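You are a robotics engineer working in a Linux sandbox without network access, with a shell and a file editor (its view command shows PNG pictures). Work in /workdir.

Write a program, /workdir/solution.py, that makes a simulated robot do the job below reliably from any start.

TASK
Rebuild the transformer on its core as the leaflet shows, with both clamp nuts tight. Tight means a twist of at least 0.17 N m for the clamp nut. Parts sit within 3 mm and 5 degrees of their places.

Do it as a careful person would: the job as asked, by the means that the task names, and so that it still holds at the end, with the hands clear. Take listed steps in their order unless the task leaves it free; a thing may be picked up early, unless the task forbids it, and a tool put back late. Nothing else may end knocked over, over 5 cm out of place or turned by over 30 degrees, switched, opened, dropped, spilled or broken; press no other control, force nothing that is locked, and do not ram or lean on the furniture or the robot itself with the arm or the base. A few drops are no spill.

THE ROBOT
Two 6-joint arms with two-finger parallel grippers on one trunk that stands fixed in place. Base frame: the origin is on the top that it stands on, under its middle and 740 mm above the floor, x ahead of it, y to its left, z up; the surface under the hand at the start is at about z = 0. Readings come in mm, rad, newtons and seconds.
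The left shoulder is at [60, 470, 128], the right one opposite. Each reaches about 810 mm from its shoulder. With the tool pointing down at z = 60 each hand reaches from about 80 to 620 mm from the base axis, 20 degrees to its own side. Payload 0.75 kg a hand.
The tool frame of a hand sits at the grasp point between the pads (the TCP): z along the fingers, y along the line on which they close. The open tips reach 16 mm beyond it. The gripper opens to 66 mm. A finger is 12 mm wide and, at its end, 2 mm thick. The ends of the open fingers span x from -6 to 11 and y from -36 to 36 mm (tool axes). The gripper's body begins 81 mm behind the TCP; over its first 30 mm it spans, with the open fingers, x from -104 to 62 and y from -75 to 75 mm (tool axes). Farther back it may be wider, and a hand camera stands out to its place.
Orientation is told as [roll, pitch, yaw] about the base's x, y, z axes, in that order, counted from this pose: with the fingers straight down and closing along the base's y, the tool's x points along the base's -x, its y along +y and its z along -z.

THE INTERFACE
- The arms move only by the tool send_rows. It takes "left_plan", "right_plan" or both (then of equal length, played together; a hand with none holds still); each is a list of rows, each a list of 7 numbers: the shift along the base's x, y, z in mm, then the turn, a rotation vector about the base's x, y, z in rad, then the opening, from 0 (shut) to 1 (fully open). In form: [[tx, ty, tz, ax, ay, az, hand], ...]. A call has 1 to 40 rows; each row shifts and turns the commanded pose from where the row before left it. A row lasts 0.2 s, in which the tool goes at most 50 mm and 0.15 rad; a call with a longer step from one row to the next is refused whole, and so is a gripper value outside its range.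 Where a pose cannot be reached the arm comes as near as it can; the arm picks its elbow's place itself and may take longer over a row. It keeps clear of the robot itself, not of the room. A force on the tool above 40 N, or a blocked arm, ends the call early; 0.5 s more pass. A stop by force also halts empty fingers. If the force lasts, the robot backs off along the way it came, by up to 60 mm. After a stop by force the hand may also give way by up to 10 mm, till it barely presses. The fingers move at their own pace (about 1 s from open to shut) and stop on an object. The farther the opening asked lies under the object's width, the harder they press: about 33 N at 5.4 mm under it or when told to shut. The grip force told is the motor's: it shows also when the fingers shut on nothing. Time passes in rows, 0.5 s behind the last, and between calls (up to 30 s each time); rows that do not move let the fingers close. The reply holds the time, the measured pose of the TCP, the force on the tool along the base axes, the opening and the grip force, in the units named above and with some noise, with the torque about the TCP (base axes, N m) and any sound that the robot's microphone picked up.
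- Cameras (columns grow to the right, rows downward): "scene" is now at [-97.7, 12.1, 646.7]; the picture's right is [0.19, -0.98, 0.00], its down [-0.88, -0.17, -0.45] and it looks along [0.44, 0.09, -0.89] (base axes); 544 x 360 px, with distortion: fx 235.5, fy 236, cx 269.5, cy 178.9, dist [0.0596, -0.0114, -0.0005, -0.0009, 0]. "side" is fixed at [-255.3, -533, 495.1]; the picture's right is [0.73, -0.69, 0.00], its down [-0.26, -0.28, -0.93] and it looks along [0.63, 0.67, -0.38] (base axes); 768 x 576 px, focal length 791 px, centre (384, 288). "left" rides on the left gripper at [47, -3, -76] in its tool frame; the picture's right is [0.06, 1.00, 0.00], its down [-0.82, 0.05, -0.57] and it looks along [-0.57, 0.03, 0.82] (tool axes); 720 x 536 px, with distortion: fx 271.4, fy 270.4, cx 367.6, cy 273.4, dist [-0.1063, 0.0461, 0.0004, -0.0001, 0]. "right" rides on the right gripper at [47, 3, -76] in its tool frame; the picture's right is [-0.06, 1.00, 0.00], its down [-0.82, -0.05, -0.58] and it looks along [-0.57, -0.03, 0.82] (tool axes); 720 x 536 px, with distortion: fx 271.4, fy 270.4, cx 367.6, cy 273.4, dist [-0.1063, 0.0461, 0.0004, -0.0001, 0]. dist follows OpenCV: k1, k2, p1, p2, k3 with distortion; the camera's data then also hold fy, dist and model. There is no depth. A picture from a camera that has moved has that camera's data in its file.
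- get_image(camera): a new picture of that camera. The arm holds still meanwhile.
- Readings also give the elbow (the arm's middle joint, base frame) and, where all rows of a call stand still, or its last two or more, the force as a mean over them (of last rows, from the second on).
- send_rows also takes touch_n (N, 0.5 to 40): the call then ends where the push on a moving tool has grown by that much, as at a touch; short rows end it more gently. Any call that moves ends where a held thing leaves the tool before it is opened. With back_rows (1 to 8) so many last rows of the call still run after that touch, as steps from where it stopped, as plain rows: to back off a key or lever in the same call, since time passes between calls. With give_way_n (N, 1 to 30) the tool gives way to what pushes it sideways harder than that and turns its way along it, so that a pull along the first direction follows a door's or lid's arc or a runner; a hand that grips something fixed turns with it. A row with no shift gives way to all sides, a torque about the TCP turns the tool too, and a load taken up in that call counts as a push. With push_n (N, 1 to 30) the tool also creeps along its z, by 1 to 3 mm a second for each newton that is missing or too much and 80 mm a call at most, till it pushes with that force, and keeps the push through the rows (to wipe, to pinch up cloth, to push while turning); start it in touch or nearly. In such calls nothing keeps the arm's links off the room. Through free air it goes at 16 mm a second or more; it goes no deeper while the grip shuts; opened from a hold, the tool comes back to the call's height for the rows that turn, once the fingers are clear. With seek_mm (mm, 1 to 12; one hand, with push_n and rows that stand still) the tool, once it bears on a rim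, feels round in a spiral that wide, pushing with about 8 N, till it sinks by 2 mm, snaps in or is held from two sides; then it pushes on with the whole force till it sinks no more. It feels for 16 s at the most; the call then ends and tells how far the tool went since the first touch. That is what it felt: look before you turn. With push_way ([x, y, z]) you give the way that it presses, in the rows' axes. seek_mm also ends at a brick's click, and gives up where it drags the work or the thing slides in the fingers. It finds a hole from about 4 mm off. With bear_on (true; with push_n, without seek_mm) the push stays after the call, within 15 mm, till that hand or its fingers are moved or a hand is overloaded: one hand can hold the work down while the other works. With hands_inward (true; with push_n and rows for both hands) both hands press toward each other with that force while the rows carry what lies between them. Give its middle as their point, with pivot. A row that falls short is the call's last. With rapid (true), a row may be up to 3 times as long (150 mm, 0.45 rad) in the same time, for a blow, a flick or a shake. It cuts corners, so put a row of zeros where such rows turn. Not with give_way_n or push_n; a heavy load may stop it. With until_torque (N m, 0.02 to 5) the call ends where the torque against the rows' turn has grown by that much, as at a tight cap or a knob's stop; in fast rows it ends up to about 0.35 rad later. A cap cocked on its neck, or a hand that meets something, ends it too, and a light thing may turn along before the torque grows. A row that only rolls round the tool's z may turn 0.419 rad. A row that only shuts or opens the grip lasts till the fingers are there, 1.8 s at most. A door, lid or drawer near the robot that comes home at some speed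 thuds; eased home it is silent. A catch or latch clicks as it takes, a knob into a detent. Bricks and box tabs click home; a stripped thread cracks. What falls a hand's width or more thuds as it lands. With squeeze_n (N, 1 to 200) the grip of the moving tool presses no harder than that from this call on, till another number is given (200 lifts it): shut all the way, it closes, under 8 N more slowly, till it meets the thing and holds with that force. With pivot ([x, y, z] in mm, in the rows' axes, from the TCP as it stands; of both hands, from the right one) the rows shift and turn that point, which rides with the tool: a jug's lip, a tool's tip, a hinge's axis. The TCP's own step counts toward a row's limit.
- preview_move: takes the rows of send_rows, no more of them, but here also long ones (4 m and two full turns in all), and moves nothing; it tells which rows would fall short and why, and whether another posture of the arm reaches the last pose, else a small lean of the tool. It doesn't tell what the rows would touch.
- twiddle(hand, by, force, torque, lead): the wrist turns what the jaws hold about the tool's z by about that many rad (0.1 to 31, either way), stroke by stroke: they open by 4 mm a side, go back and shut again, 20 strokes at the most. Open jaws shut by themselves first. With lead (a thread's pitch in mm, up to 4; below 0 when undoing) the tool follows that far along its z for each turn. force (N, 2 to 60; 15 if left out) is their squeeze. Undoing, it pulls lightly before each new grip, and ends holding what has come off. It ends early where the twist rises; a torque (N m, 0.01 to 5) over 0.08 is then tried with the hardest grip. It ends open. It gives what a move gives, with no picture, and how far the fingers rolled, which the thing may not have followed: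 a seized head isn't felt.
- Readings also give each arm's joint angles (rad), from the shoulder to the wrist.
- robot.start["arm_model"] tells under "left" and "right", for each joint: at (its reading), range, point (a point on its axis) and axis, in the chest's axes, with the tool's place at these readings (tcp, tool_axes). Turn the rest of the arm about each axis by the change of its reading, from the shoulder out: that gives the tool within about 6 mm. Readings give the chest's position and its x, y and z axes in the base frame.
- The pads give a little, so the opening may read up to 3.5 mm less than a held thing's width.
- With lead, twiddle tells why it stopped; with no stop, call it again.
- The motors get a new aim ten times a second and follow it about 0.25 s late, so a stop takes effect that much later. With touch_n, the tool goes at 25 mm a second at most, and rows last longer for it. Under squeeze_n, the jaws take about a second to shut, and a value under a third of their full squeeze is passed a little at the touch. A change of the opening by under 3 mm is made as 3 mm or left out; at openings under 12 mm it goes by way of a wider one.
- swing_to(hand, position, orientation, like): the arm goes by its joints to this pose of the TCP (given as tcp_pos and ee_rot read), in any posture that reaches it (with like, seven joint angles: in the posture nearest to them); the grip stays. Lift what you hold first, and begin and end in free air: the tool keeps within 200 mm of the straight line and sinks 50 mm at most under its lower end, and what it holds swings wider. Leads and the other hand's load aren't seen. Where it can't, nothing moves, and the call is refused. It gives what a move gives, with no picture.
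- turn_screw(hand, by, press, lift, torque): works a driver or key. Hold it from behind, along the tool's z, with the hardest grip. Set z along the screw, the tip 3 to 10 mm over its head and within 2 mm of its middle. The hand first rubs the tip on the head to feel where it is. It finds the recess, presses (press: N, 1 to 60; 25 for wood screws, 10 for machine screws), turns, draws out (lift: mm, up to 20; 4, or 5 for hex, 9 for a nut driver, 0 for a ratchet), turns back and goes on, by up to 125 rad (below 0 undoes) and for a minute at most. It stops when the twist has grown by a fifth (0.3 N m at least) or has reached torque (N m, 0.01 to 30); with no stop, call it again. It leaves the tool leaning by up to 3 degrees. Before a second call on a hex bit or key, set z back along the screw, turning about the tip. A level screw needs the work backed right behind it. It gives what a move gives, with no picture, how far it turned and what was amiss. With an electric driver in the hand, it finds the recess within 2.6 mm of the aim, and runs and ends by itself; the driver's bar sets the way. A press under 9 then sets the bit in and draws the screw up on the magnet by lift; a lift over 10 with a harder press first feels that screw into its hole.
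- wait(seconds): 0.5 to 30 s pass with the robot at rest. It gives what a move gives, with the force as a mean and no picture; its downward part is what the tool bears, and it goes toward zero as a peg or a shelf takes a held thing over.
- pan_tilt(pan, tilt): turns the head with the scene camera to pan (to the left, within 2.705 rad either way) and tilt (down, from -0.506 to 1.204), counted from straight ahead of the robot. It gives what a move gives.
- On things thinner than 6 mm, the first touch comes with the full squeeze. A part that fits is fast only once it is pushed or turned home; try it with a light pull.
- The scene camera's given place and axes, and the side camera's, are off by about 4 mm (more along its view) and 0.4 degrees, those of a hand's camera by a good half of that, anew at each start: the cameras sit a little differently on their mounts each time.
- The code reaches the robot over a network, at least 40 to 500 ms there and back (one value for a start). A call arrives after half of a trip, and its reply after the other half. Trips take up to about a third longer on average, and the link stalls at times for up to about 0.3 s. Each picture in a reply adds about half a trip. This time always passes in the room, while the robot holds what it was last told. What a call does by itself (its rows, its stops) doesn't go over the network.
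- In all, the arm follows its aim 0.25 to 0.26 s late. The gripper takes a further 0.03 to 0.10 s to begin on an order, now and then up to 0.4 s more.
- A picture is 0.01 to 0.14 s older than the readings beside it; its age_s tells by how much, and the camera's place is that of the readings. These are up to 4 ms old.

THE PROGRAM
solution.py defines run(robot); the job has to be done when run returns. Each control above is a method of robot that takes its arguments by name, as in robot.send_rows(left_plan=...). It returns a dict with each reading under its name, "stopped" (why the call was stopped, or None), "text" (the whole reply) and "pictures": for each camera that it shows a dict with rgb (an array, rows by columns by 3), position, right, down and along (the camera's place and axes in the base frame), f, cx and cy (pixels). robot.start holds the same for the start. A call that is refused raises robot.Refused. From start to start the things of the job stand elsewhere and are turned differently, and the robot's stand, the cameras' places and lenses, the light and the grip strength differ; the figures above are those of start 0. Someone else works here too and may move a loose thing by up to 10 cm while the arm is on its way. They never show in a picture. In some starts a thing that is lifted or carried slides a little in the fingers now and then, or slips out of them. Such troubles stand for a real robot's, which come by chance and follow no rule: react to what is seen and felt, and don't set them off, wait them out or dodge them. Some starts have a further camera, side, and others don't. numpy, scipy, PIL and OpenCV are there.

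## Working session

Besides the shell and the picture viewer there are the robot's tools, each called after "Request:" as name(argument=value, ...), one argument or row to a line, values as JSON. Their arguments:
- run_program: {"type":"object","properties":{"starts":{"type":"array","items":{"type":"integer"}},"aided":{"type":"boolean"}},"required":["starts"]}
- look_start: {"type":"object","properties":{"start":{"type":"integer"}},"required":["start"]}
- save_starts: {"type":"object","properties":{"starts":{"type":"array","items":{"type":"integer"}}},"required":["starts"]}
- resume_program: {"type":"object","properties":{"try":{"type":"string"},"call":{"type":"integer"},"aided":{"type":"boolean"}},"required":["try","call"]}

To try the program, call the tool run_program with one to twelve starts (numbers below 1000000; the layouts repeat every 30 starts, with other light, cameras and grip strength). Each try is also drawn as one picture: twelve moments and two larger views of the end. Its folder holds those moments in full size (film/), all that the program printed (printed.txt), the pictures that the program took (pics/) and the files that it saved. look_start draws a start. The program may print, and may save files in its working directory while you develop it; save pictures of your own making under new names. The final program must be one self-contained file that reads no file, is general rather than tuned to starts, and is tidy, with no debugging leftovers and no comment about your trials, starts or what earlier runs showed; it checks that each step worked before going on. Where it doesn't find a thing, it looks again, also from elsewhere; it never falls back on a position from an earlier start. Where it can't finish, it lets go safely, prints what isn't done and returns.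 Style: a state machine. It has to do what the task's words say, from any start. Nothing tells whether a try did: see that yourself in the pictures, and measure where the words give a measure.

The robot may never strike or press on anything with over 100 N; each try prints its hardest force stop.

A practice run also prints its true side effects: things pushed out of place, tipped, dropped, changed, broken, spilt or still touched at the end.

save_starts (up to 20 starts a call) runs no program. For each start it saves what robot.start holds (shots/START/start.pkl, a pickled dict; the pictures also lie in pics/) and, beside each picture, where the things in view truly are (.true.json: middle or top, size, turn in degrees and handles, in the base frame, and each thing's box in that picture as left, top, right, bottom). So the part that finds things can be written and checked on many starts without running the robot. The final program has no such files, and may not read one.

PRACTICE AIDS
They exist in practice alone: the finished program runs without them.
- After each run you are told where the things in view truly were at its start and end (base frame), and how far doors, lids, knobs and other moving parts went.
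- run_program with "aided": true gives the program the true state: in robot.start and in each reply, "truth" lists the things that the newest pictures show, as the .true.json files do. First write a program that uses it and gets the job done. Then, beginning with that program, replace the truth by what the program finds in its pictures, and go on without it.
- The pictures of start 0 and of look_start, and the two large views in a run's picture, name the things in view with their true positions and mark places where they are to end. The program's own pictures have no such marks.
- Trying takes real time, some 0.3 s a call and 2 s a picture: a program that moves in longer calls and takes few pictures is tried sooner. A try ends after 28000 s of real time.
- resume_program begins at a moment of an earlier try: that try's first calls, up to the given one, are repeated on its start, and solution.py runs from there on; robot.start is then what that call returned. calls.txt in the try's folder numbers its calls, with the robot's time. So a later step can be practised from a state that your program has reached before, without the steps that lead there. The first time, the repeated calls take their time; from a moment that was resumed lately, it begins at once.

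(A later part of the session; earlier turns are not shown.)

Request:
run_program(
  starts=[3,6,20,13,14,15,16,17,19,21,22,24],
  aided=true,
)

```text
start 3: the program ran to its end; ended at 930 s after 646 calls; force stops 0; side effects: none; picture: runs/033_start3/film.png
truly, at the start (base frame, mm): transformer core middle [301.0, 23.0, 53.0], turned -178.0 degrees; bare winding middle [376.0, 168.0, 10.0], turned -32.0 degrees; taped winding middle [389.0, -149.0, 10.0], turned -169.0 degrees; iron yoke middle [530.0, 16.0, 8.0], turned 82.0 degrees; clamp bar middle [444.0, 21.0, 5.0], turned -94.0 degrees; small iron shunt middle [259.0, -252.0, 5.0], turned 104.0 degrees; small iron shunt middle [483.0, -103.0, 5.0], turned 54.0 degrees; clamp nut middle [227.0, 102.0, 7.0], turned -104.0 degrees; clamp nut middle [152.0, 16.0, 7.0], turned -13.0 degrees; leaflet middle [676.0, 102.0, 133.0], turned -88.0 degrees
truly, at the end (base frame, mm): transformer core middle [301.0, 25.0, 53.0], turned -177.0 degrees; bare winding middle [302.0, 26.0, 33.0], turned 3.0 degrees; taped winding middle [302.0, 25.0, 61.0], turned -177.0 degrees; iron yoke middle [301.0, 25.0, 79.0], turned -177.0 degrees; clamp bar middle [302.0, 25.0, 92.0], turned -177.0 degrees; small iron shunt middle [278.0, 24.0, 47.0], turned 3.0 degrees; small iron shunt middle [326.0, 27.0, 47.0], turned 2.0 degrees; clamp nut middle [234.0, 22.0, 104.0], turned -108.0 degrees; clamp nut middle [369.0, 29.0, 104.0], turned 97.0 degrees
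c646 Done; the nuts hold 0.19 and 0.23 N m.
real 1133 s

start 6: the program ran to its end; ended at 1124 s after 667 calls; force stops 1, the hardest at 40 N; side effects: none; picture: runs/033_start6/film.png
truly, at the start (base frame, mm): transformer core middle [214.0, 305.0, 53.0], turned -61.0 degrees; bare winding middle [94.0, 158.0, 10.0], turned 177.0 degrees; taped winding middle [340.0, -61.0, 10.0], turned 146.0 degrees; iron yoke middle [222.0, -42.0, 8.0], turned 14.0 degrees; clamp bar middle [321.0, -232.0, 5.0], turned -31.0 degrees; small iron shunt middle [185.0, -247.0, 5.0], turned -179.0 degrees; small iron shunt middle [110.0, -26.0, 5.0], turned -118.0 degrees; clamp nut middle [71.0, -116.0, 7.0], turned 129.0 degrees; clamp nut middle [326.0, 99.0, 7.0], turned -65.0 degrees; leaflet middle [516.0, 81.0, 133.0], turned -90.0 degrees
truly, at the end (base frame, mm): transformer core middle [318.0, 260.0, 53.0], turned -85.0 degrees; bare winding middle [318.0, 261.0, 33.0], turned 95.0 degrees; taped winding middle [319.0, 260.0, 61.0], turned 94.0 degrees; iron yoke middle [318.0, 260.0, 79.0], turned -86.0 degrees; clamp bar middle [318.0, 261.0, 92.0], turned 94.0 degrees; small iron shunt middle [322.0, 237.0, 47.0], turned 95.0 degrees; small iron shunt middle [315.0, 284.0, 47.0], turned -86.0 degrees; clamp nut middle [313.0, 328.0, 104.0], turned 168.0 degrees; clamp nut middle [323.0, 193.0, 104.0], turned -72.0 degrees; leaflet middle [516.0, 81.0, 133.0], turned -90.0 degrees
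c29 SLIDE: the left hand met something
c241 CARRY: the part slipped out of the fingers
c667 Done; the nuts hold 0.24 and 0.23 N m.
real 1336 s

start 20: the program ran to its end; ended at 913 s after 551 calls; force stops 0; side effects: none; picture: runs/033_start20/film.png
truly, at the start (base frame, mm): transformer core middle [210.0, 66.0, 53.0], turned 2.0 degrees; bare winding middle [199.0, 235.0, 10.0], turned -71.0 degrees; taped winding middle [290.0, -125.0, 10.0], turned -94.0 degrees; iron yoke middle [75.0, 262.0, 8.0], turned -88.0 degrees; clamp bar middle [400.0, -8.0, 5.0], turned -74.0 degrees; small iron shunt middle [338.0, 10.0, 5.0], turned 164.0 degrees; small iron shunt middle [198.0, -86.0, 5.0], turned 54.0 degrees; clamp nut middle [296.0, 183.0, 7.0], turned 131.0 degrees; clamp nut middle [244.0, 156.0, 7.0], turned -46.0 degrees; leaflet middle [564.0, 44.0, 133.0], turned -90.0 degrees
truly, at the end (base frame, mm): transformer core middle [209.0, 69.0, 53.0], turned 1.0 degrees; bare winding middle [209.0, 69.0, 33.0], turned 1.0 degrees; taped winding middle [209.0, 70.0, 61.0], turned -179.0 degrees; iron yoke middle [209.0, 70.0, 79.0], turned -180.0 degrees; clamp bar middle [210.0, 70.0, 92.0], turned 1.0 degrees; small iron shunt middle [186.0, 68.0, 47.0], turned -180.0 degrees; small iron shunt middle [234.0, 68.0, 47.0], turned -179.0 degrees; clamp nut middle [141.0, 68.0, 104.0], turned 87.0 degrees; clamp nut middle [277.0, 70.0, 104.0], turned -110.0 degrees
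c551 Done; the nuts hold 0.24 and 0.23 N m.
real 1094 s

start 13: the program ran to its end; ended at 1190 s after 650 calls; force stops 0; side effects: none; picture: runs/033_start13/film.png
truly, at the start (base frame, mm): transformer core middle [221.0, 193.0, 53.0], turned -72.0 degrees; bare winding middle [439.0, 321.0, 10.0], turned 165.0 degrees; taped winding middle [440.0, -257.0, 10.0], turned 153.0 degrees; iron yoke middle [213.0, -113.0, 8.0], turned 140.0 degrees; clamp bar middle [365.0, 4.0, 5.0], turned 131.0 degrees; small iron shunt middle [325.0, -234.0, 5.0], turned 141.0 degrees; small iron shunt middle [231.0, 27.0, 5.0], turned 35.0 degrees; clamp nut middle [332.0, 123.0, 7.0], turned -144.0 degrees; clamp nut middle [412.0, -128.0, 7.0], turned -34.0 degrees; leaflet middle [663.0, -31.0, 133.0], turned -88.0 degrees
truly, at the end (base frame, mm): transformer core middle [236.0, 170.0, 53.0], turned -73.0 degrees; bare winding middle [236.0, 170.0, 33.0], turned 106.0 degrees; taped winding middle [235.0, 171.0, 61.0], turned -73.0 degrees; iron yoke middle [236.0, 169.0, 79.0], turned -73.0 degrees; clamp bar middle [236.0, 170.0, 92.0], turned 106.0 degrees; small iron shunt middle [230.0, 192.0, 47.0], turned -73.0 degrees; small iron shunt middle [244.0, 147.0, 47.0], turned 107.0 degrees; clamp nut middle [255.0, 105.0, 104.0], turned -49.0 degrees; clamp nut middle [216.0, 235.0, 104.0], turned -26.0 degrees
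c650 Done; the nuts hold 0.21 and 0.21 N m.
real 1317 s

start 14: the program ran to its end; ended at 901 s after 602 calls; force stops 0; side effects: none; picture: runs/033_start14/film.png
truly, at the start (base frame, mm): transformer core middle [341.0, 29.0, 53.0], turned -67.0 degrees; bare winding middle [360.0, 208.0, 10.0], turned 98.0 degrees; taped winding middle [354.0, -216.0, 10.0], turned 165.0 degrees; iron yoke middle [95.0, 216.0, 8.0], turned 81.0 degrees; clamp bar middle [115.0, 48.0, 5.0], turned -108.0 degrees; small iron shunt middle [255.0, -217.0, 5.0], turned 149.0 degrees; small iron shunt middle [214.0, 81.0, 5.0], turned -41.0 degrees; clamp nut middle [284.0, -138.0, 7.0], turned -126.0 degrees; clamp nut middle [209.0, -52.0, 7.0], turned 126.0 degrees; leaflet middle [574.0, 167.0, 133.0], turned -92.0 degrees
truly, at the end (base frame, mm): transformer core middle [339.0, 27.0, 53.0], turned -69.0 degrees; bare winding middle [339.0, 27.0, 33.0], turned 111.0 degrees; taped winding middle [339.0, 27.0, 61.0], turned -69.0 degrees; iron yoke middle [338.0, 25.0, 79.0], turned 110.0 degrees; clamp bar middle [339.0, 27.0, 92.0], turned -69.0 degrees; small iron shunt middle [329.0, 49.0, 47.0], turned -69.0 degrees; small iron shunt middle [348.0, 4.0, 47.0], turned -69.0 degrees; clamp nut middle [363.0, -37.0, 104.0], turned -165.0 degrees; clamp nut middle [314.0, 90.0, 104.0], turned 107.0 degrees; leaflet middle [574.0, 167.0, 133.0], turned -92.0 degrees
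c52 the bare winding rests on the rim
c71 the bare winding rests on the rim
c258 TAKE: the yoke isn't where it was
c265 TAKE: the yoke isn't where it was
c329 the clamp bar rests on the rim
c602 Done; the nuts hold 0.25 and 0.29 N m.
real 1018 s

start 15: the program ran to its end; ended at 1119 s after 615 calls; force stops 0; side effects: none; picture: runs/033_start15/film.png
truly, at the start (base frame, mm): transformer core middle [156.0, -99.0, 53.0], turned 21.0 degrees; bare winding middle [342.0, 270.0, 10.0], turned 80.0 degrees; taped winding middle [470.0, -73.0, 10.0], turned -89.0 degrees; iron yoke middle [181.0, 145.0, 8.0], turned -160.0 degrees; clamp bar middle [406.0, 149.0, 5.0], turned 20.0 degrees; small iron shunt middle [315.0, -250.0, 5.0], turned 22.0 degrees; small iron shunt middle [273.0, 132.0, 5.0], turned 93.0 degrees; clamp nut middle [357.0, -44.0, 7.0], turned -123.0 degrees; clamp nut middle [409.0, 9.0, 7.0], turned -177.0 degrees; leaflet middle [656.0, 163.0, 133.0], turned -92.0 degrees
truly, at the end (base frame, mm): transformer core middle [156.0, -100.0, 53.0], turned 20.0 degrees; bare winding middle [156.0, -100.0, 33.0], turned 20.0 degrees; taped winding middle [156.0, -100.0, 61.0], turned -160.0 degrees; iron yoke middle [156.0, -100.0, 79.0], turned -160.0 degrees; clamp bar middle [155.0, -101.0, 92.0], turned 20.0 degrees; small iron shunt middle [134.0, -108.0, 47.0], turned 20.0 degrees; small iron shunt middle [179.0, -91.0, 47.0], turned 20.0 degrees; clamp nut middle [92.0, -123.0, 104.0], turned -109.0 degrees; clamp nut middle [220.0, -77.0, 104.0], turned 13.0 degrees
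c615 Done; the nuts hold 0.25 and 0.25 N m.
real 1253 s

start 16: the program ran to its end; ended at 932 s after 643 calls; force stops 0; side effects: none; picture: runs/033_start16/film.png
truly, at the start (base frame, mm): transformer core middle [220.0, -145.0, 53.0], turned 100.0 degrees; bare winding middle [384.0, 154.0, 10.0], turned -164.0 degrees; taped winding middle [479.0, -36.0, 10.0], turned 121.0 degrees; iron yoke middle [344.0, 315.0, 8.0], turned 159.0 degrees; clamp bar middle [246.0, 63.0, 5.0], turned 116.0 degrees; small iron shunt middle [370.0, -188.0, 5.0], turned 85.0 degrees; small iron shunt middle [488.0, -273.0, 5.0], turned 109.0 degrees; clamp nut middle [405.0, -35.0, 7.0], turned -156.0 degrees; clamp nut middle [464.0, -189.0, 7.0], turned 114.0 degrees; leaflet middle [655.0, 61.0, 133.0], turned -91.0 degrees
truly, at the end (base frame, mm): transformer core middle [216.0, -146.0, 53.0], turned 101.0 degrees; bare winding middle [216.0, -147.0, 33.0], turned -79.0 degrees; taped winding middle [216.0, -147.0, 61.0], turned 101.0 degrees; iron yoke middle [216.0, -146.0, 79.0], turned 101.0 degrees; clamp bar middle [216.0, -145.0, 92.0], turned 101.0 degrees; small iron shunt middle [221.0, -169.0, 47.0], turned 101.0 degrees; small iron shunt middle [212.0, -122.0, 47.0], turned 102.0 degrees; clamp nut middle [203.0, -79.0, 104.0], turned 167.0 degrees; clamp nut middle [230.0, -213.0, 104.0], turned 128.0 degrees
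c643 Done; the nuts hold 0.19 and 0.19 N m.
real 1162 s

start 17: the program ran to its end; ended at 357 s after 205 calls; force stops 12, the hardest at 61 N; side effects: tf shunt1 is still touched; picture: runs/033_start17/film.png
truly, at the start (base frame, mm): transformer core middle [371.0, 28.0, 53.0], turned -94.0 degrees; bare winding middle [290.0, 195.0, 10.0], turned 161.0 degrees; taped winding middle [392.0, -163.0, 10.0], turned 107.0 degrees; iron yoke middle [239.0, -150.0, 8.0], turned 82.0 degrees; clamp bar middle [185.0, -11.0, 5.0], turned -42.0 degrees; small iron shunt middle [479.0, -118.0, 5.0], turned 114.0 degrees; small iron shunt middle [329.0, -245.0, 5.0], turned 27.0 degrees; clamp nut middle [388.0, 172.0, 7.0], turned 170.0 degrees; clamp nut middle [458.0, 33.0, 7.0], turned 137.0 degrees; leaflet middle [636.0, 74.0, 133.0], turned -84.0 degrees
truly, at the end (base frame, mm): transformer core middle [371.0, 28.0, 53.0], turned -94.0 degrees; bare winding middle [371.0, 28.0, 33.0], turned 86.0 degrees; taped winding middle [392.0, -163.0, 10.0], turned 107.0 degrees; iron yoke middle [239.0, -150.0, 8.0], turned 82.0 degrees; clamp bar middle [185.0, -11.0, 5.0], turned -42.0 degrees; small iron shunt middle [479.0, -118.0, 5.0], turned 114.0 degrees; small iron shunt middle [391.0, -340.0, 12.0], turned 0.0 degrees; clamp nut middle [388.0, 172.0, 7.0], turned 170.0 degrees; clamp nut middle [458.0, 33.0, 7.0], turned 137.0 degrees
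c91 the shunt rests on the rim
c106 ALIGN: the right hand met something
c117 SET_DOWN: the shunt doesn't get down to the table
c125 SET_DOWN: the right hand met something
c133 SET_DOWN: the right hand met something
c141 SET_DOWN: the right hand met something
c149 SET_DOWN: the right hand met something
c157 SET_DOWN: the right hand met something
c165 SET_DOWN: the right hand met something
c173 SET_DOWN: the right hand met something
c181 SET_DOWN: the right hand met something
c189 SET_DOWN: the right hand met something
c197 SET_DOWN: the right hand met something
c205 SET_DOWN: the right hand met something
c205 Not done: the shunt isn't fitted; the shunt isn't fitted; the taped winding isn't fitted; the yoke isn't fitted; the clamp bar isn't fitted; the nut isn't fitted; the nut isn't fitted
real 461 s

start 19: the program ran to its end; ended at 999 s after 661 calls; force stops 0; side effects: none; picture: runs/033_start19/film.png
truly, at the start (base frame, mm): transformer core middle [202.0, 91.0, 53.0], turned 0.0 degrees; bare winding middle [265.0, 287.0, 10.0], turned 83.0 degrees; taped winding middle [459.0, -23.0, 10.0], turned -88.0 degrees; iron yoke middle [354.0, 312.0, 8.0], turned 109.0 degrees; clamp bar middle [428.0, 126.0, 5.0], turned -71.0 degrees; small iron shunt middle [483.0, -121.0, 5.0], turned 112.0 degrees; small iron shunt middle [397.0, -231.0, 5.0], turned -96.0 degrees; clamp nut middle [279.0, -7.0, 7.0], turned -27.0 degrees; clamp nut middle [266.0, -221.0, 7.0], turned 46.0 degrees; leaflet middle [664.0, 33.0, 133.0], turned -92.0 degrees
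truly, at the end (base frame, mm): transformer core middle [202.0, 101.0, 53.0], turned 0.0 degrees; bare winding middle [202.0, 101.0, 33.0], turned -180.0 degrees; taped winding middle [202.0, 101.0, 61.0], turned 0.0 degrees; iron yoke middle [202.0, 101.0, 79.0], turned 180.0 degrees; clamp bar middle [202.0, 101.0, 92.0], turned 0.0 degrees; small iron shunt middle [227.0, 102.0, 47.0], turned 0.0 degrees; small iron shunt middle [179.0, 100.0, 47.0], turned -180.0 degrees; clamp nut middle [134.0, 101.0, 104.0], turned -36.0 degrees; clamp nut middle [270.0, 102.0, 104.0], turned 59.0 degrees
c32 CARRY: the part slipped out of the fingers
c218 SET_DOWN: the part slipped out of the fingers
c276 TAKE: the yoke isn't where it was
c661 Done; the nuts hold 0.22 and 0.24 N m.
real 1190 s

start 21: the program ran to its end; ended at 1028 s after 670 calls; force stops 0; side effects: none; picture: runs/033_start21/film.png
truly, at the start (base frame, mm): transformer core middle [332.0, -25.0, 53.0], turned -84.0 degrees; bare winding middle [333.0, 136.0, 10.0], turned 133.0 degrees; taped winding middle [403.0, -191.0, 10.0], turned -54.0 degrees; iron yoke middle [151.0, -50.0, 8.0], turned 89.0 degrees; clamp bar middle [433.0, 34.0, 5.0], turned -90.0 degrees; small iron shunt middle [207.0, -168.0, 5.0], turned 59.0 degrees; small iron shunt middle [479.0, -107.0, 5.0], turned -81.0 degrees; clamp nut middle [230.0, 3.0, 7.0], turned -104.0 degrees; clamp nut middle [234.0, -47.0, 7.0], turned 103.0 degrees; leaflet middle [620.0, -23.0, 133.0], turned -89.0 degrees
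truly, at the end (base frame, mm): transformer core middle [332.0, -25.0, 53.0], turned -85.0 degrees; bare winding middle [332.0, -25.0, 33.0], turned 95.0 degrees; taped winding middle [332.0, -24.0, 61.0], turned 96.0 degrees; iron yoke middle [333.0, -24.0, 79.0], turned 95.0 degrees; clamp bar middle [331.0, -26.0, 92.0], turned -85.0 degrees; small iron shunt middle [334.0, -48.0, 47.0], turned 95.0 degrees; small iron shunt middle [331.0, 0.0, 47.0], turned -85.0 degrees; clamp nut middle [326.0, 43.0, 104.0], turned 172.0 degrees; clamp nut middle [338.0, -92.0, 104.0], turned 150.0 degrees
c22 TAKE: the bare winding isn't where it was
c501 TIGHTEN: the fingers shut to 0.0 mm, not to 23.6 mm
c670 Done; the nuts hold 0.19 and 0.21 N m.
real 1294 s

start 22: the program ran to its end; ended at 953 s after 624 calls; force stops 0; side effects: none; picture: runs/033_start22/film.png
truly, at the start (base frame, mm): transformer core middle [313.0, 40.0, 53.0], turned -120.0 degrees; bare winding middle [362.0, 355.0, 10.0], turned -96.0 degrees; taped winding middle [285.0, -241.0, 10.0], turned 89.0 degrees; iron yoke middle [148.0, 201.0, 8.0], turned 105.0 degrees; clamp bar middle [427.0, -36.0, 5.0], turned 91.0 degrees; small iron shunt middle [335.0, -145.0, 5.0], turned 154.0 degrees; small iron shunt middle [187.0, -38.0, 5.0], turned 169.0 degrees; clamp nut middle [166.0, 47.0, 7.0], turned 104.0 degrees; clamp nut middle [157.0, -152.0, 7.0], turned -140.0 degrees; leaflet middle [569.0, 50.0, 133.0], turned -91.0 degrees
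truly, at the end (base frame, mm): transformer core middle [311.0, 41.0, 53.0], turned -119.0 degrees; bare winding middle [311.0, 41.0, 33.0], turned -118.0 degrees; taped winding middle [311.0, 42.0, 61.0], turned -118.0 degrees; iron yoke middle [312.0, 41.0, 79.0], turned 61.0 degrees; clamp bar middle [312.0, 41.0, 92.0], turned 61.0 degrees; small iron shunt middle [323.0, 62.0, 47.0], turned 62.0 degrees; small iron shunt middle [300.0, 20.0, 47.0], turned 61.0 degrees; clamp nut middle [344.0, 101.0, 104.0], turned 110.0 degrees; clamp nut middle [279.0, -18.0, 104.0], turned -131.0 degrees
c57 TAKE: the shunt isn't where it was
c202 CARRY: the part slipped out of the fingers
c624 Done; the nuts hold 0.20 and 0.21 N m.
real 1132 s

start 24: the program ran to its end; ended at 1160 s after 598 calls; force stops 0; side effects: none; picture: runs/033_start24/film.png
truly, at the start (base frame, mm): transformer core middle [371.0, 177.0, 53.0], turned 97.0 degrees; bare winding middle [156.0, 232.0, 10.0], turned 14.0 degrees; taped winding middle [306.0, -142.0, 10.0], turned -87.0 degrees; iron yoke middle [189.0, -8.0, 8.0], turned -1.0 degrees; clamp bar middle [418.0, -112.0, 5.0], turned -104.0 degrees; small iron shunt middle [371.0, -329.0, 5.0], turned 177.0 degrees; small iron shunt middle [239.0, -155.0, 5.0], turned 171.0 degrees; clamp nut middle [282.0, -24.0, 7.0], turned 175.0 degrees; clamp nut middle [381.0, 24.0, 7.0], turned 141.0 degrees; leaflet middle [606.0, -78.0, 133.0], turned -94.0 degrees
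truly, at the end (base frame, mm): transformer core middle [368.0, 177.0, 53.0], turned 96.0 degrees; bare winding middle [368.0, 177.0, 33.0], turned -84.0 degrees; taped winding middle [368.0, 178.0, 61.0], turned 96.0 degrees; iron yoke middle [369.0, 176.0, 79.0], turned -84.0 degrees; clamp bar middle [369.0, 177.0, 92.0], turned -84.0 degrees; small iron shunt middle [366.0, 201.0, 47.0], turned 96.0 degrees; small iron shunt middle [372.0, 152.0, 47.0], turned 96.0 degrees; clamp nut middle [376.0, 109.0, 104.0], turned 93.0 degrees; clamp nut middle [361.0, 245.0, 104.0], turned -85.0 degrees
c598 Done; the nuts hold 0.27 and 0.26 N m.
real 1278 s
```

```bash
cd /workdir && wc -l src/*.py && cat src/a_geometry.py src/b_shapes.py
```

```text
  102 src/a_geometry.py
  225 src/b_shapes.py
  214 src/c_fit.py
  120 src/c_zfind.py
   63 src/d_chain.py
  279 src/e_arm.py
  170 src/f_world.py
  206 src/g_plan.py
  523 src/h_job.py
 1902 total
import math
from collections import namedtuple
from enum import Enum, auto
from functools import cached_property, lru_cache

import cv2
import numpy as np
from scipy.spatial import ConvexHull, cKDTree
from scipy.spatial.transform import Rotation

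UP = np.array([0.0, 0.0, 1.0])
DOWN = np.diag([-1.0, 1.0, -1.0])          # tool axes with the fingers straight down
QUARTER = math.pi / 2
rad, norm = math.radians, np.linalg.norm


# ---------------------------------------------------------------- geometry

def rotation(vector):
    return cv2.Rodrigues(np.asarray(vector, float))[0]


def rotvec(matrix):
    return Rotation.from_matrix(matrix[:3, :3]).as_rotvec()


def pose(place=(0, 0, 0), axes=None):
    T = np.eye(4)
    T[:3, 3] = place
    if axes is not None:
        T[:3, :3] = axes
    return T


def flat_pose(x, y, yaw, z=0.0):
    return pose((x, y, z), rotation((0, 0, yaw)))


def tool_pose(place, yaw, lean=(0, 0)):
    """A pose with the fingers down, turned by yaw and then leaned by a level rotation vector."""
    return pose(place, rotation((*lean, 0)) @ rotation((0, 0, yaw)) @ DOWN)


def inverse(T):
    return pose(-T[:3, :3].T @ T[:3, 3], T[:3, :3].T)


def apply(T, points):
    return np.asarray(points, float) @ T[:3, :3].T + T[:3, 3]


def shifted(T, shift):
    return pose(T[:3, 3] + shift, T[:3, :3])


def at_height(T, z):
    return pose((*T[:2, 3], z), T[:3, :3])


def yaw_of(T):
    return math.atan2(T[1, 0], T[0, 0])


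def lean_of(T):
    """Angle between a frame's z axis and the vertical line."""
    return math.acos(min(1.0, abs(T[2, 2])))


def wrap(angle, period=2 * math.pi):
    return (angle + period / 2) % period - period / 2


def unit(v):
    return v / np.maximum(norm(v, axis=-1, keepdims=True), 1e-9)


def difference(goal, now):
    """Shift and rotation vector that take one pose to the other."""
    return np.r_[goal[:3, 3] - now[:3, 3], rotvec(goal[:3, :3] @ now[:3, :3].T)]


def stepped(T, step):
    return pose(T[:3, 3] + step[:3], rotation(step[3:]) @ T[:3, :3])


def screw(twist):
    """The rigid motion of a twist (velocity of the origin, angular velocity)."""
    v, w = twist[:3], twist[3:]
    angle = max(norm(w), 1e-6)
    wv = np.cross(w, v)
    return pose(v + wv * (1 - math.cos(angle)) / angle ** 2
                + np.cross(w, wv) * (angle - math.sin(angle)) / angle ** 3, rotation(w))


def freedoms(frame, sigmas):
    """Twists along and about a frame's axes, each scaled by its standard deviation (mm, degrees)."""
    axes, origin = frame[:3, :3].T, frame[:3, 3]
    shifts = [np.r_[a, 0, 0, 0] * s for a, s in zip(axes, sigmas[:3]) if s]
    turns = [np.r_[np.cross(origin, a), a] * rad(s) for a, s in zip(axes, sigmas[3:]) if s]
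    return np.array(shifts + turns)


# ---------------------------------------------------------------- models of the parts

TABLE, FINGER, PLATE, IRON, STEEL, COPPER, TAPE, BLACK = range(8)
DARK = np.array([0, 1, 1, 1, 0, 0, 0, 1])            # materials that are always darker than the table
REDNESS = np.array([0, 0, 0, 0, 0, 1, -1, 0])        # materials that stand out by being red or blue


def rectangle(x0, x1, y0, y1):
    return [(x0, y0), (x1, y0), (x1, y1), (x0, y1)]


def circle(x, y, r, n=24):
    return [(x + r * math.cos(a), y + r * math.sin(a)) for a in np.arange(n) * 2 * math.pi / n]


class Shape:
    """A rigid body made of convex solids, with sample points along its edges."""

    def __init__(self, spacing=2.0):
        self.spacing = spacing
        self.solids = []                    # (planes, material, corner points)
        self.edges = np.zeros((0, 13))      # point, tangent, two face normals, 1 for a mark on a face
        self.repeat = None                  # the shift by which the stripes of laminated iron repeat

    def hull(self, points, material):
        planes = np.unique(ConvexHull(points).equations.round(5), axis=0)
        self.solids.append((planes, material, np.asarray(points, float)))
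        return self

    def line(self, a, b, n1, n2, mark=0):
        a, b = np.asarray(a, float), np.asarray(b, float)
        count = max(1, int(norm(b - a) / self.spacing + 0.4321))
        rows = [np.r_[a + (b - a) * (i + 0.5) / count, unit(b - a), n1, n2, mark] for i in range(count)]
        self.edges = np.vstack([self.edges, rows])

    def prism(self, outline, z0, z1, material, edges=True):
        """An upright prism over a counter-clockwise outline."""
        corners = np.c_[outline, np.zeros(len(outline))]
        self.hull(np.vstack([corners + z0 * UP, corners + z1 * UP]), material)
        following = np.roll(corners, -1, axis=0)
        sides = unit(np.cross(following - corners, UP))
        for i in range(len(corners) if edges else 0):
            self.line(corners[i] + z1 * UP, following[i] + z1 * UP, sides[i], UP)
            self.line(corners[i] + z0 * UP, following[i] + z0 * UP, sides[i], -UP)
            self.line(corners[i] + z0 * UP, corners[i] + z1 * UP, sides[i], sides[i - 1])
        return self

    def hole(self, x, y, z, r):
        """The rim of a round hole in a top face."""
        rim = np.c_[circle(x, y, r, 20), np.full(20, z)]
        for a, b in zip(rim, np.roll(rim, -1, axis=0)):
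            self.line(a, b, UP, UP, mark=1)
        return self

    def corners(self):
        return np.vstack([points for _, _, points in self.solids])

    def lowest(self, T):
        return apply(T, self.corners())[:, 2].min()

    @cached_property
    def height(self):
        return self.corners()[:, 2].max()

    def tipped(self, turn):
        """The pose in which it stands over the origin after this turn."""
        corners = self.corners() @ rotation(turn).T
        middle = (corners.min(0) + corners.max(0)) / 2
        return pose((-middle[0], -middle[1], -corners[:, 2].min()), rotation(turn))

    def on_edge(self, turn):
        """The same body after a turn, as a shape of its own."""
        T, shape = self.tipped(turn), Shape(self.spacing)
        for _, material, points in self.solids:
            shape.hull(apply(T, points), material)
        directions = self.edges[:, 3:12].reshape(-1, 3, 3) @ T[:3, :3].T
        shape.edges = np.c_[apply(T, self.edges[:, :3]), directions.reshape(-1, 9), self.edges[:, 12]]
        return shape

    @cached_property
    def cloud(self):
        """Points all over the surface."""
        clouds = [self.corners(), self.edges[::2, :3]]
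        for planes, _, corners in self.solids:
            low, high = corners.min(0), corners.max(0)
            step = 2 * self.spacing + 1
            axes = [np.linspace(a, b, int((b - a) / step) + 2) for a, b in zip(low, high)]
            points = np.stack(np.meshgrid(*axes), -1).reshape(-1, 3)
            heights = points @ planes[:, :3].T + planes[:, 3]
            height, face = heights.max(1), planes[heights.argmax(1), :3]
            keep = (height < 0.01) & (height > -step / 1.5) & (face[:, 2] > -0.9)
            clouds.append((points - height[:, None] * face)[keep])
        return np.vstack(clouds)

    def clearance(self, T, cloud):
        """The distance, up to 40 mm, from this shape at a pose to the nearest point of a cloud."""
        local = apply(inverse(T), cloud[abs(cloud[:, :2] - T[:2, 3]).max(1) < 220])
        gaps = [40.0]
        for planes, _, corners in self.solids:
            near = local[((local > corners.min(0) - 40) & (local < corners.max(0) + 40)).all(1)]
            gaps.append((near @ planes[:, :3].T + planes[:, 3]).max(1).min(initial=40))
        return min(gaps)


def cast(bodies, origin, rays):
    """Distance, material and face normal that each ray meets first among posed shapes."""
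    depth = np.full(len(rays), np.inf)
    material = np.full(len(rays), TABLE)
    normal = np.zeros((len(rays), 3))
    for shape, T in bodies:
        start, ways = apply(inverse(T), origin), rays @ T[:3, :3]
        for planes, kind, _ in shape.solids:
            slope = ways @ planes[:, :3].T
            reach = -(planes[:, :3] @ start + planes[:, 3]) / np.where(slope == 0, 1e-12, slope)
            entries = np.where(slope < 0, reach, -np.inf)
            entry, leave = entries.max(1), np.where(slope < 0, np.inf, reach).min(1)
            hit = np.flatnonzero((entry < leave) & (entry > 0) & (entry < depth))
            depth[hit], material[hit] = entry[hit], kind
            normal[hit] = planes[entries[hit].argmax(1), :3] @ T[:3, :3].T
    return depth, material, normal


def finger_shape(opening):
    """Both fingers in the tool frame."""
    blade = [(7, 0, 17), (-4, 0, 17), (7, 2, 17), (-4, 2, 17),
             (23, 6, -45), (-28, 7, -50), (21, 23, -43), (-26, 23, -50)]
    root = [(x, y, z) for x, z in ((27, -46), (29, -54), (16, -64), (0, -81), (-31, -81), (-31, -52), (18, -42))
            for y in (6, 29)]
    shape = Shape()
    for side in (1, -1):
        for points in (blade, root):
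            shape.hull((np.array(points, float) + (0, opening / 2, 0)) * (1, side, 1), FINGER)
    return shape


@lru_cache(maxsize=None)
def hand_shape(opening):
    """The fingers, their rail, the wrist and the brackets of the cameras."""
    shape = finger_shape(opening)
    for outline, z0, z1 in ((rectangle(-34, 34, -72, 72), -115, -75), (rectangle(-42, 36, -36, 36), -225, -110),
                            (rectangle(30, 64, -18, 18), -100, -64), (rectangle(-106, -30, -26, 26), -150, -96)):
        shape.prism(outline, z0, z1, FINGER, edges=False)
    return shape


def finger_edges():
    """Those edges of the wide open fingers that stand out in the hand's camera."""
    shape = Shape(1.5)
    for side in (1, -1):
        corners = np.array([(6.15, 33.38, 17.73), (-2.23, 33.38, 17.73), (6.15, 41.21, 17.73),
                            (-28, 40.82, -50), (20, 56, -38), (20, 40.82, -38)]) * (1, side, 1)
        near, far, outer, far_root, outer_root, _ = corners
        shape.hull(corners, BLACK)
        facing = (0.7, 0, -0.7)
        for a, b, share in ((far, far_root, 0.7), (outer, outer_root, 0.55), (near, far, 1)):
            shape.line(a, a + share * (b - a), facing, facing, mark=1)
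    return shape


def core_shape():
    shape = Shape().prism(rectangle(-88, 88, -42, 42), 0, 6, PLATE).prism(rectangle(-48, 48, -16, 16), 6, 22, IRON)
    for x0, x1 in ((-48, -32), (-16, 16), (32, 48)):
        shape.prism(rectangle(x0, x1, -16, 16), 22, LEG_TOP, IRON)
    for x in (-STUD_X, STUD_X):
        shape.prism(circle(x, 0, 2.9), 6, STUD_TOP - 1.2, STEEL)
        shape.prism(circle(x, 0, 1.9), STUD_TOP - 1.2, STUD_TOP, STEEL)
    return shape


def winding_shape(material):
    corner = [(25 + 6 * math.cos(a), 23 + 6 * math.sin(a)) for a in np.linspace(0, math.pi / 2, 5)]
    end = [(17, -29), *((x, -y) for x, y in corner[::-1]), *corner, (17, 29)]
    shape = Shape()
    for side in (1, -1):
        shape.prism(side * np.array(end), 0, 19, material)
        shape.prism(side * np.array(rectangle(-17, 17, 17, 29)), 0, 19, material)
    return shape


def block_shape(length, width, height, material):
    outline = rectangle(-length / 2, length / 2, -width / 2, width / 2)
    shape = Shape(1.5).prism(outline, 0, height, material)
    shape.repeat = np.array([0, 4, 0]) if material == IRON else None
    return shape


def nut_shape(wheel, collar):
    """A knurled wheel and a narrower collar, each between two heights."""
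    shape = Shape(1.5).prism(circle(0, 0, 12.33, 36), *wheel, BLACK).hole(0, 0, 14, 3.3)
    return shape.prism(circle(0, 0, 7.5, 16), *collar, BLACK, edges=collar > wheel)


def leaflet_shape():
    """The leaflet on its stand; the origin is in the middle of its lower edge, x points behind it."""
    return Shape(4).hull([(x, y, z) for x, z in ((0, 0), (135, 265), (192, 0)) for y in (-210, 210)], STEEL)


def stand_shape(shoulders):
    """The feet of the arms and the head's pole."""
    shape = Shape(4).prism(circle(0, 0, 52, 12), 0, 80, FINGER, edges=False)
    shape.hull([(*p, z) for x, z in ((0, 80), (-107, 420)) for p in circle(x, 0, 26, 8)], FINGER)
    for x, y, _ in shoulders:
        shape.prism(circle(x, y, 122, 12), 0, 25, FINGER, edges=False)
        shape.prism(circle(x, y, 85, 12), 25, 140, FINGER, edges=False)
    return shape


LEG_TOP, STUD_X, STUD_TOP = 70, 68, 106
SHAPES = {
    "leaflet": leaflet_shape(),
    "core": core_shape(),
    "bare winding": winding_shape(COPPER),
    "taped winding": winding_shape(TAPE),
    "shunt": block_shape(14, 40, 9, IRON),
    "yoke": block_shape(96, 32, 16, IRON),
    "clamp bar": block_shape(160, 24, 10, STEEL).hole(-STUD_X, 0, 9.5, 4).hole(STUD_X, 0, 9.5, 4),
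    "nut": nut_shape((4, 14), (0, 4)),
    "yoke on edge": block_shape(96, 16, 32, BLACK),
    "clamp bar on edge": block_shape(160, 10, 24, STEEL),
    "shunt on edge": block_shape(9, 40, 14, IRON),
    "nut upside down": nut_shape((0, 10), (10, 14)),
    "nut on edge": nut_shape((0, 10), (10, 14)).on_edge((0, QUARTER, 0)),
}
```

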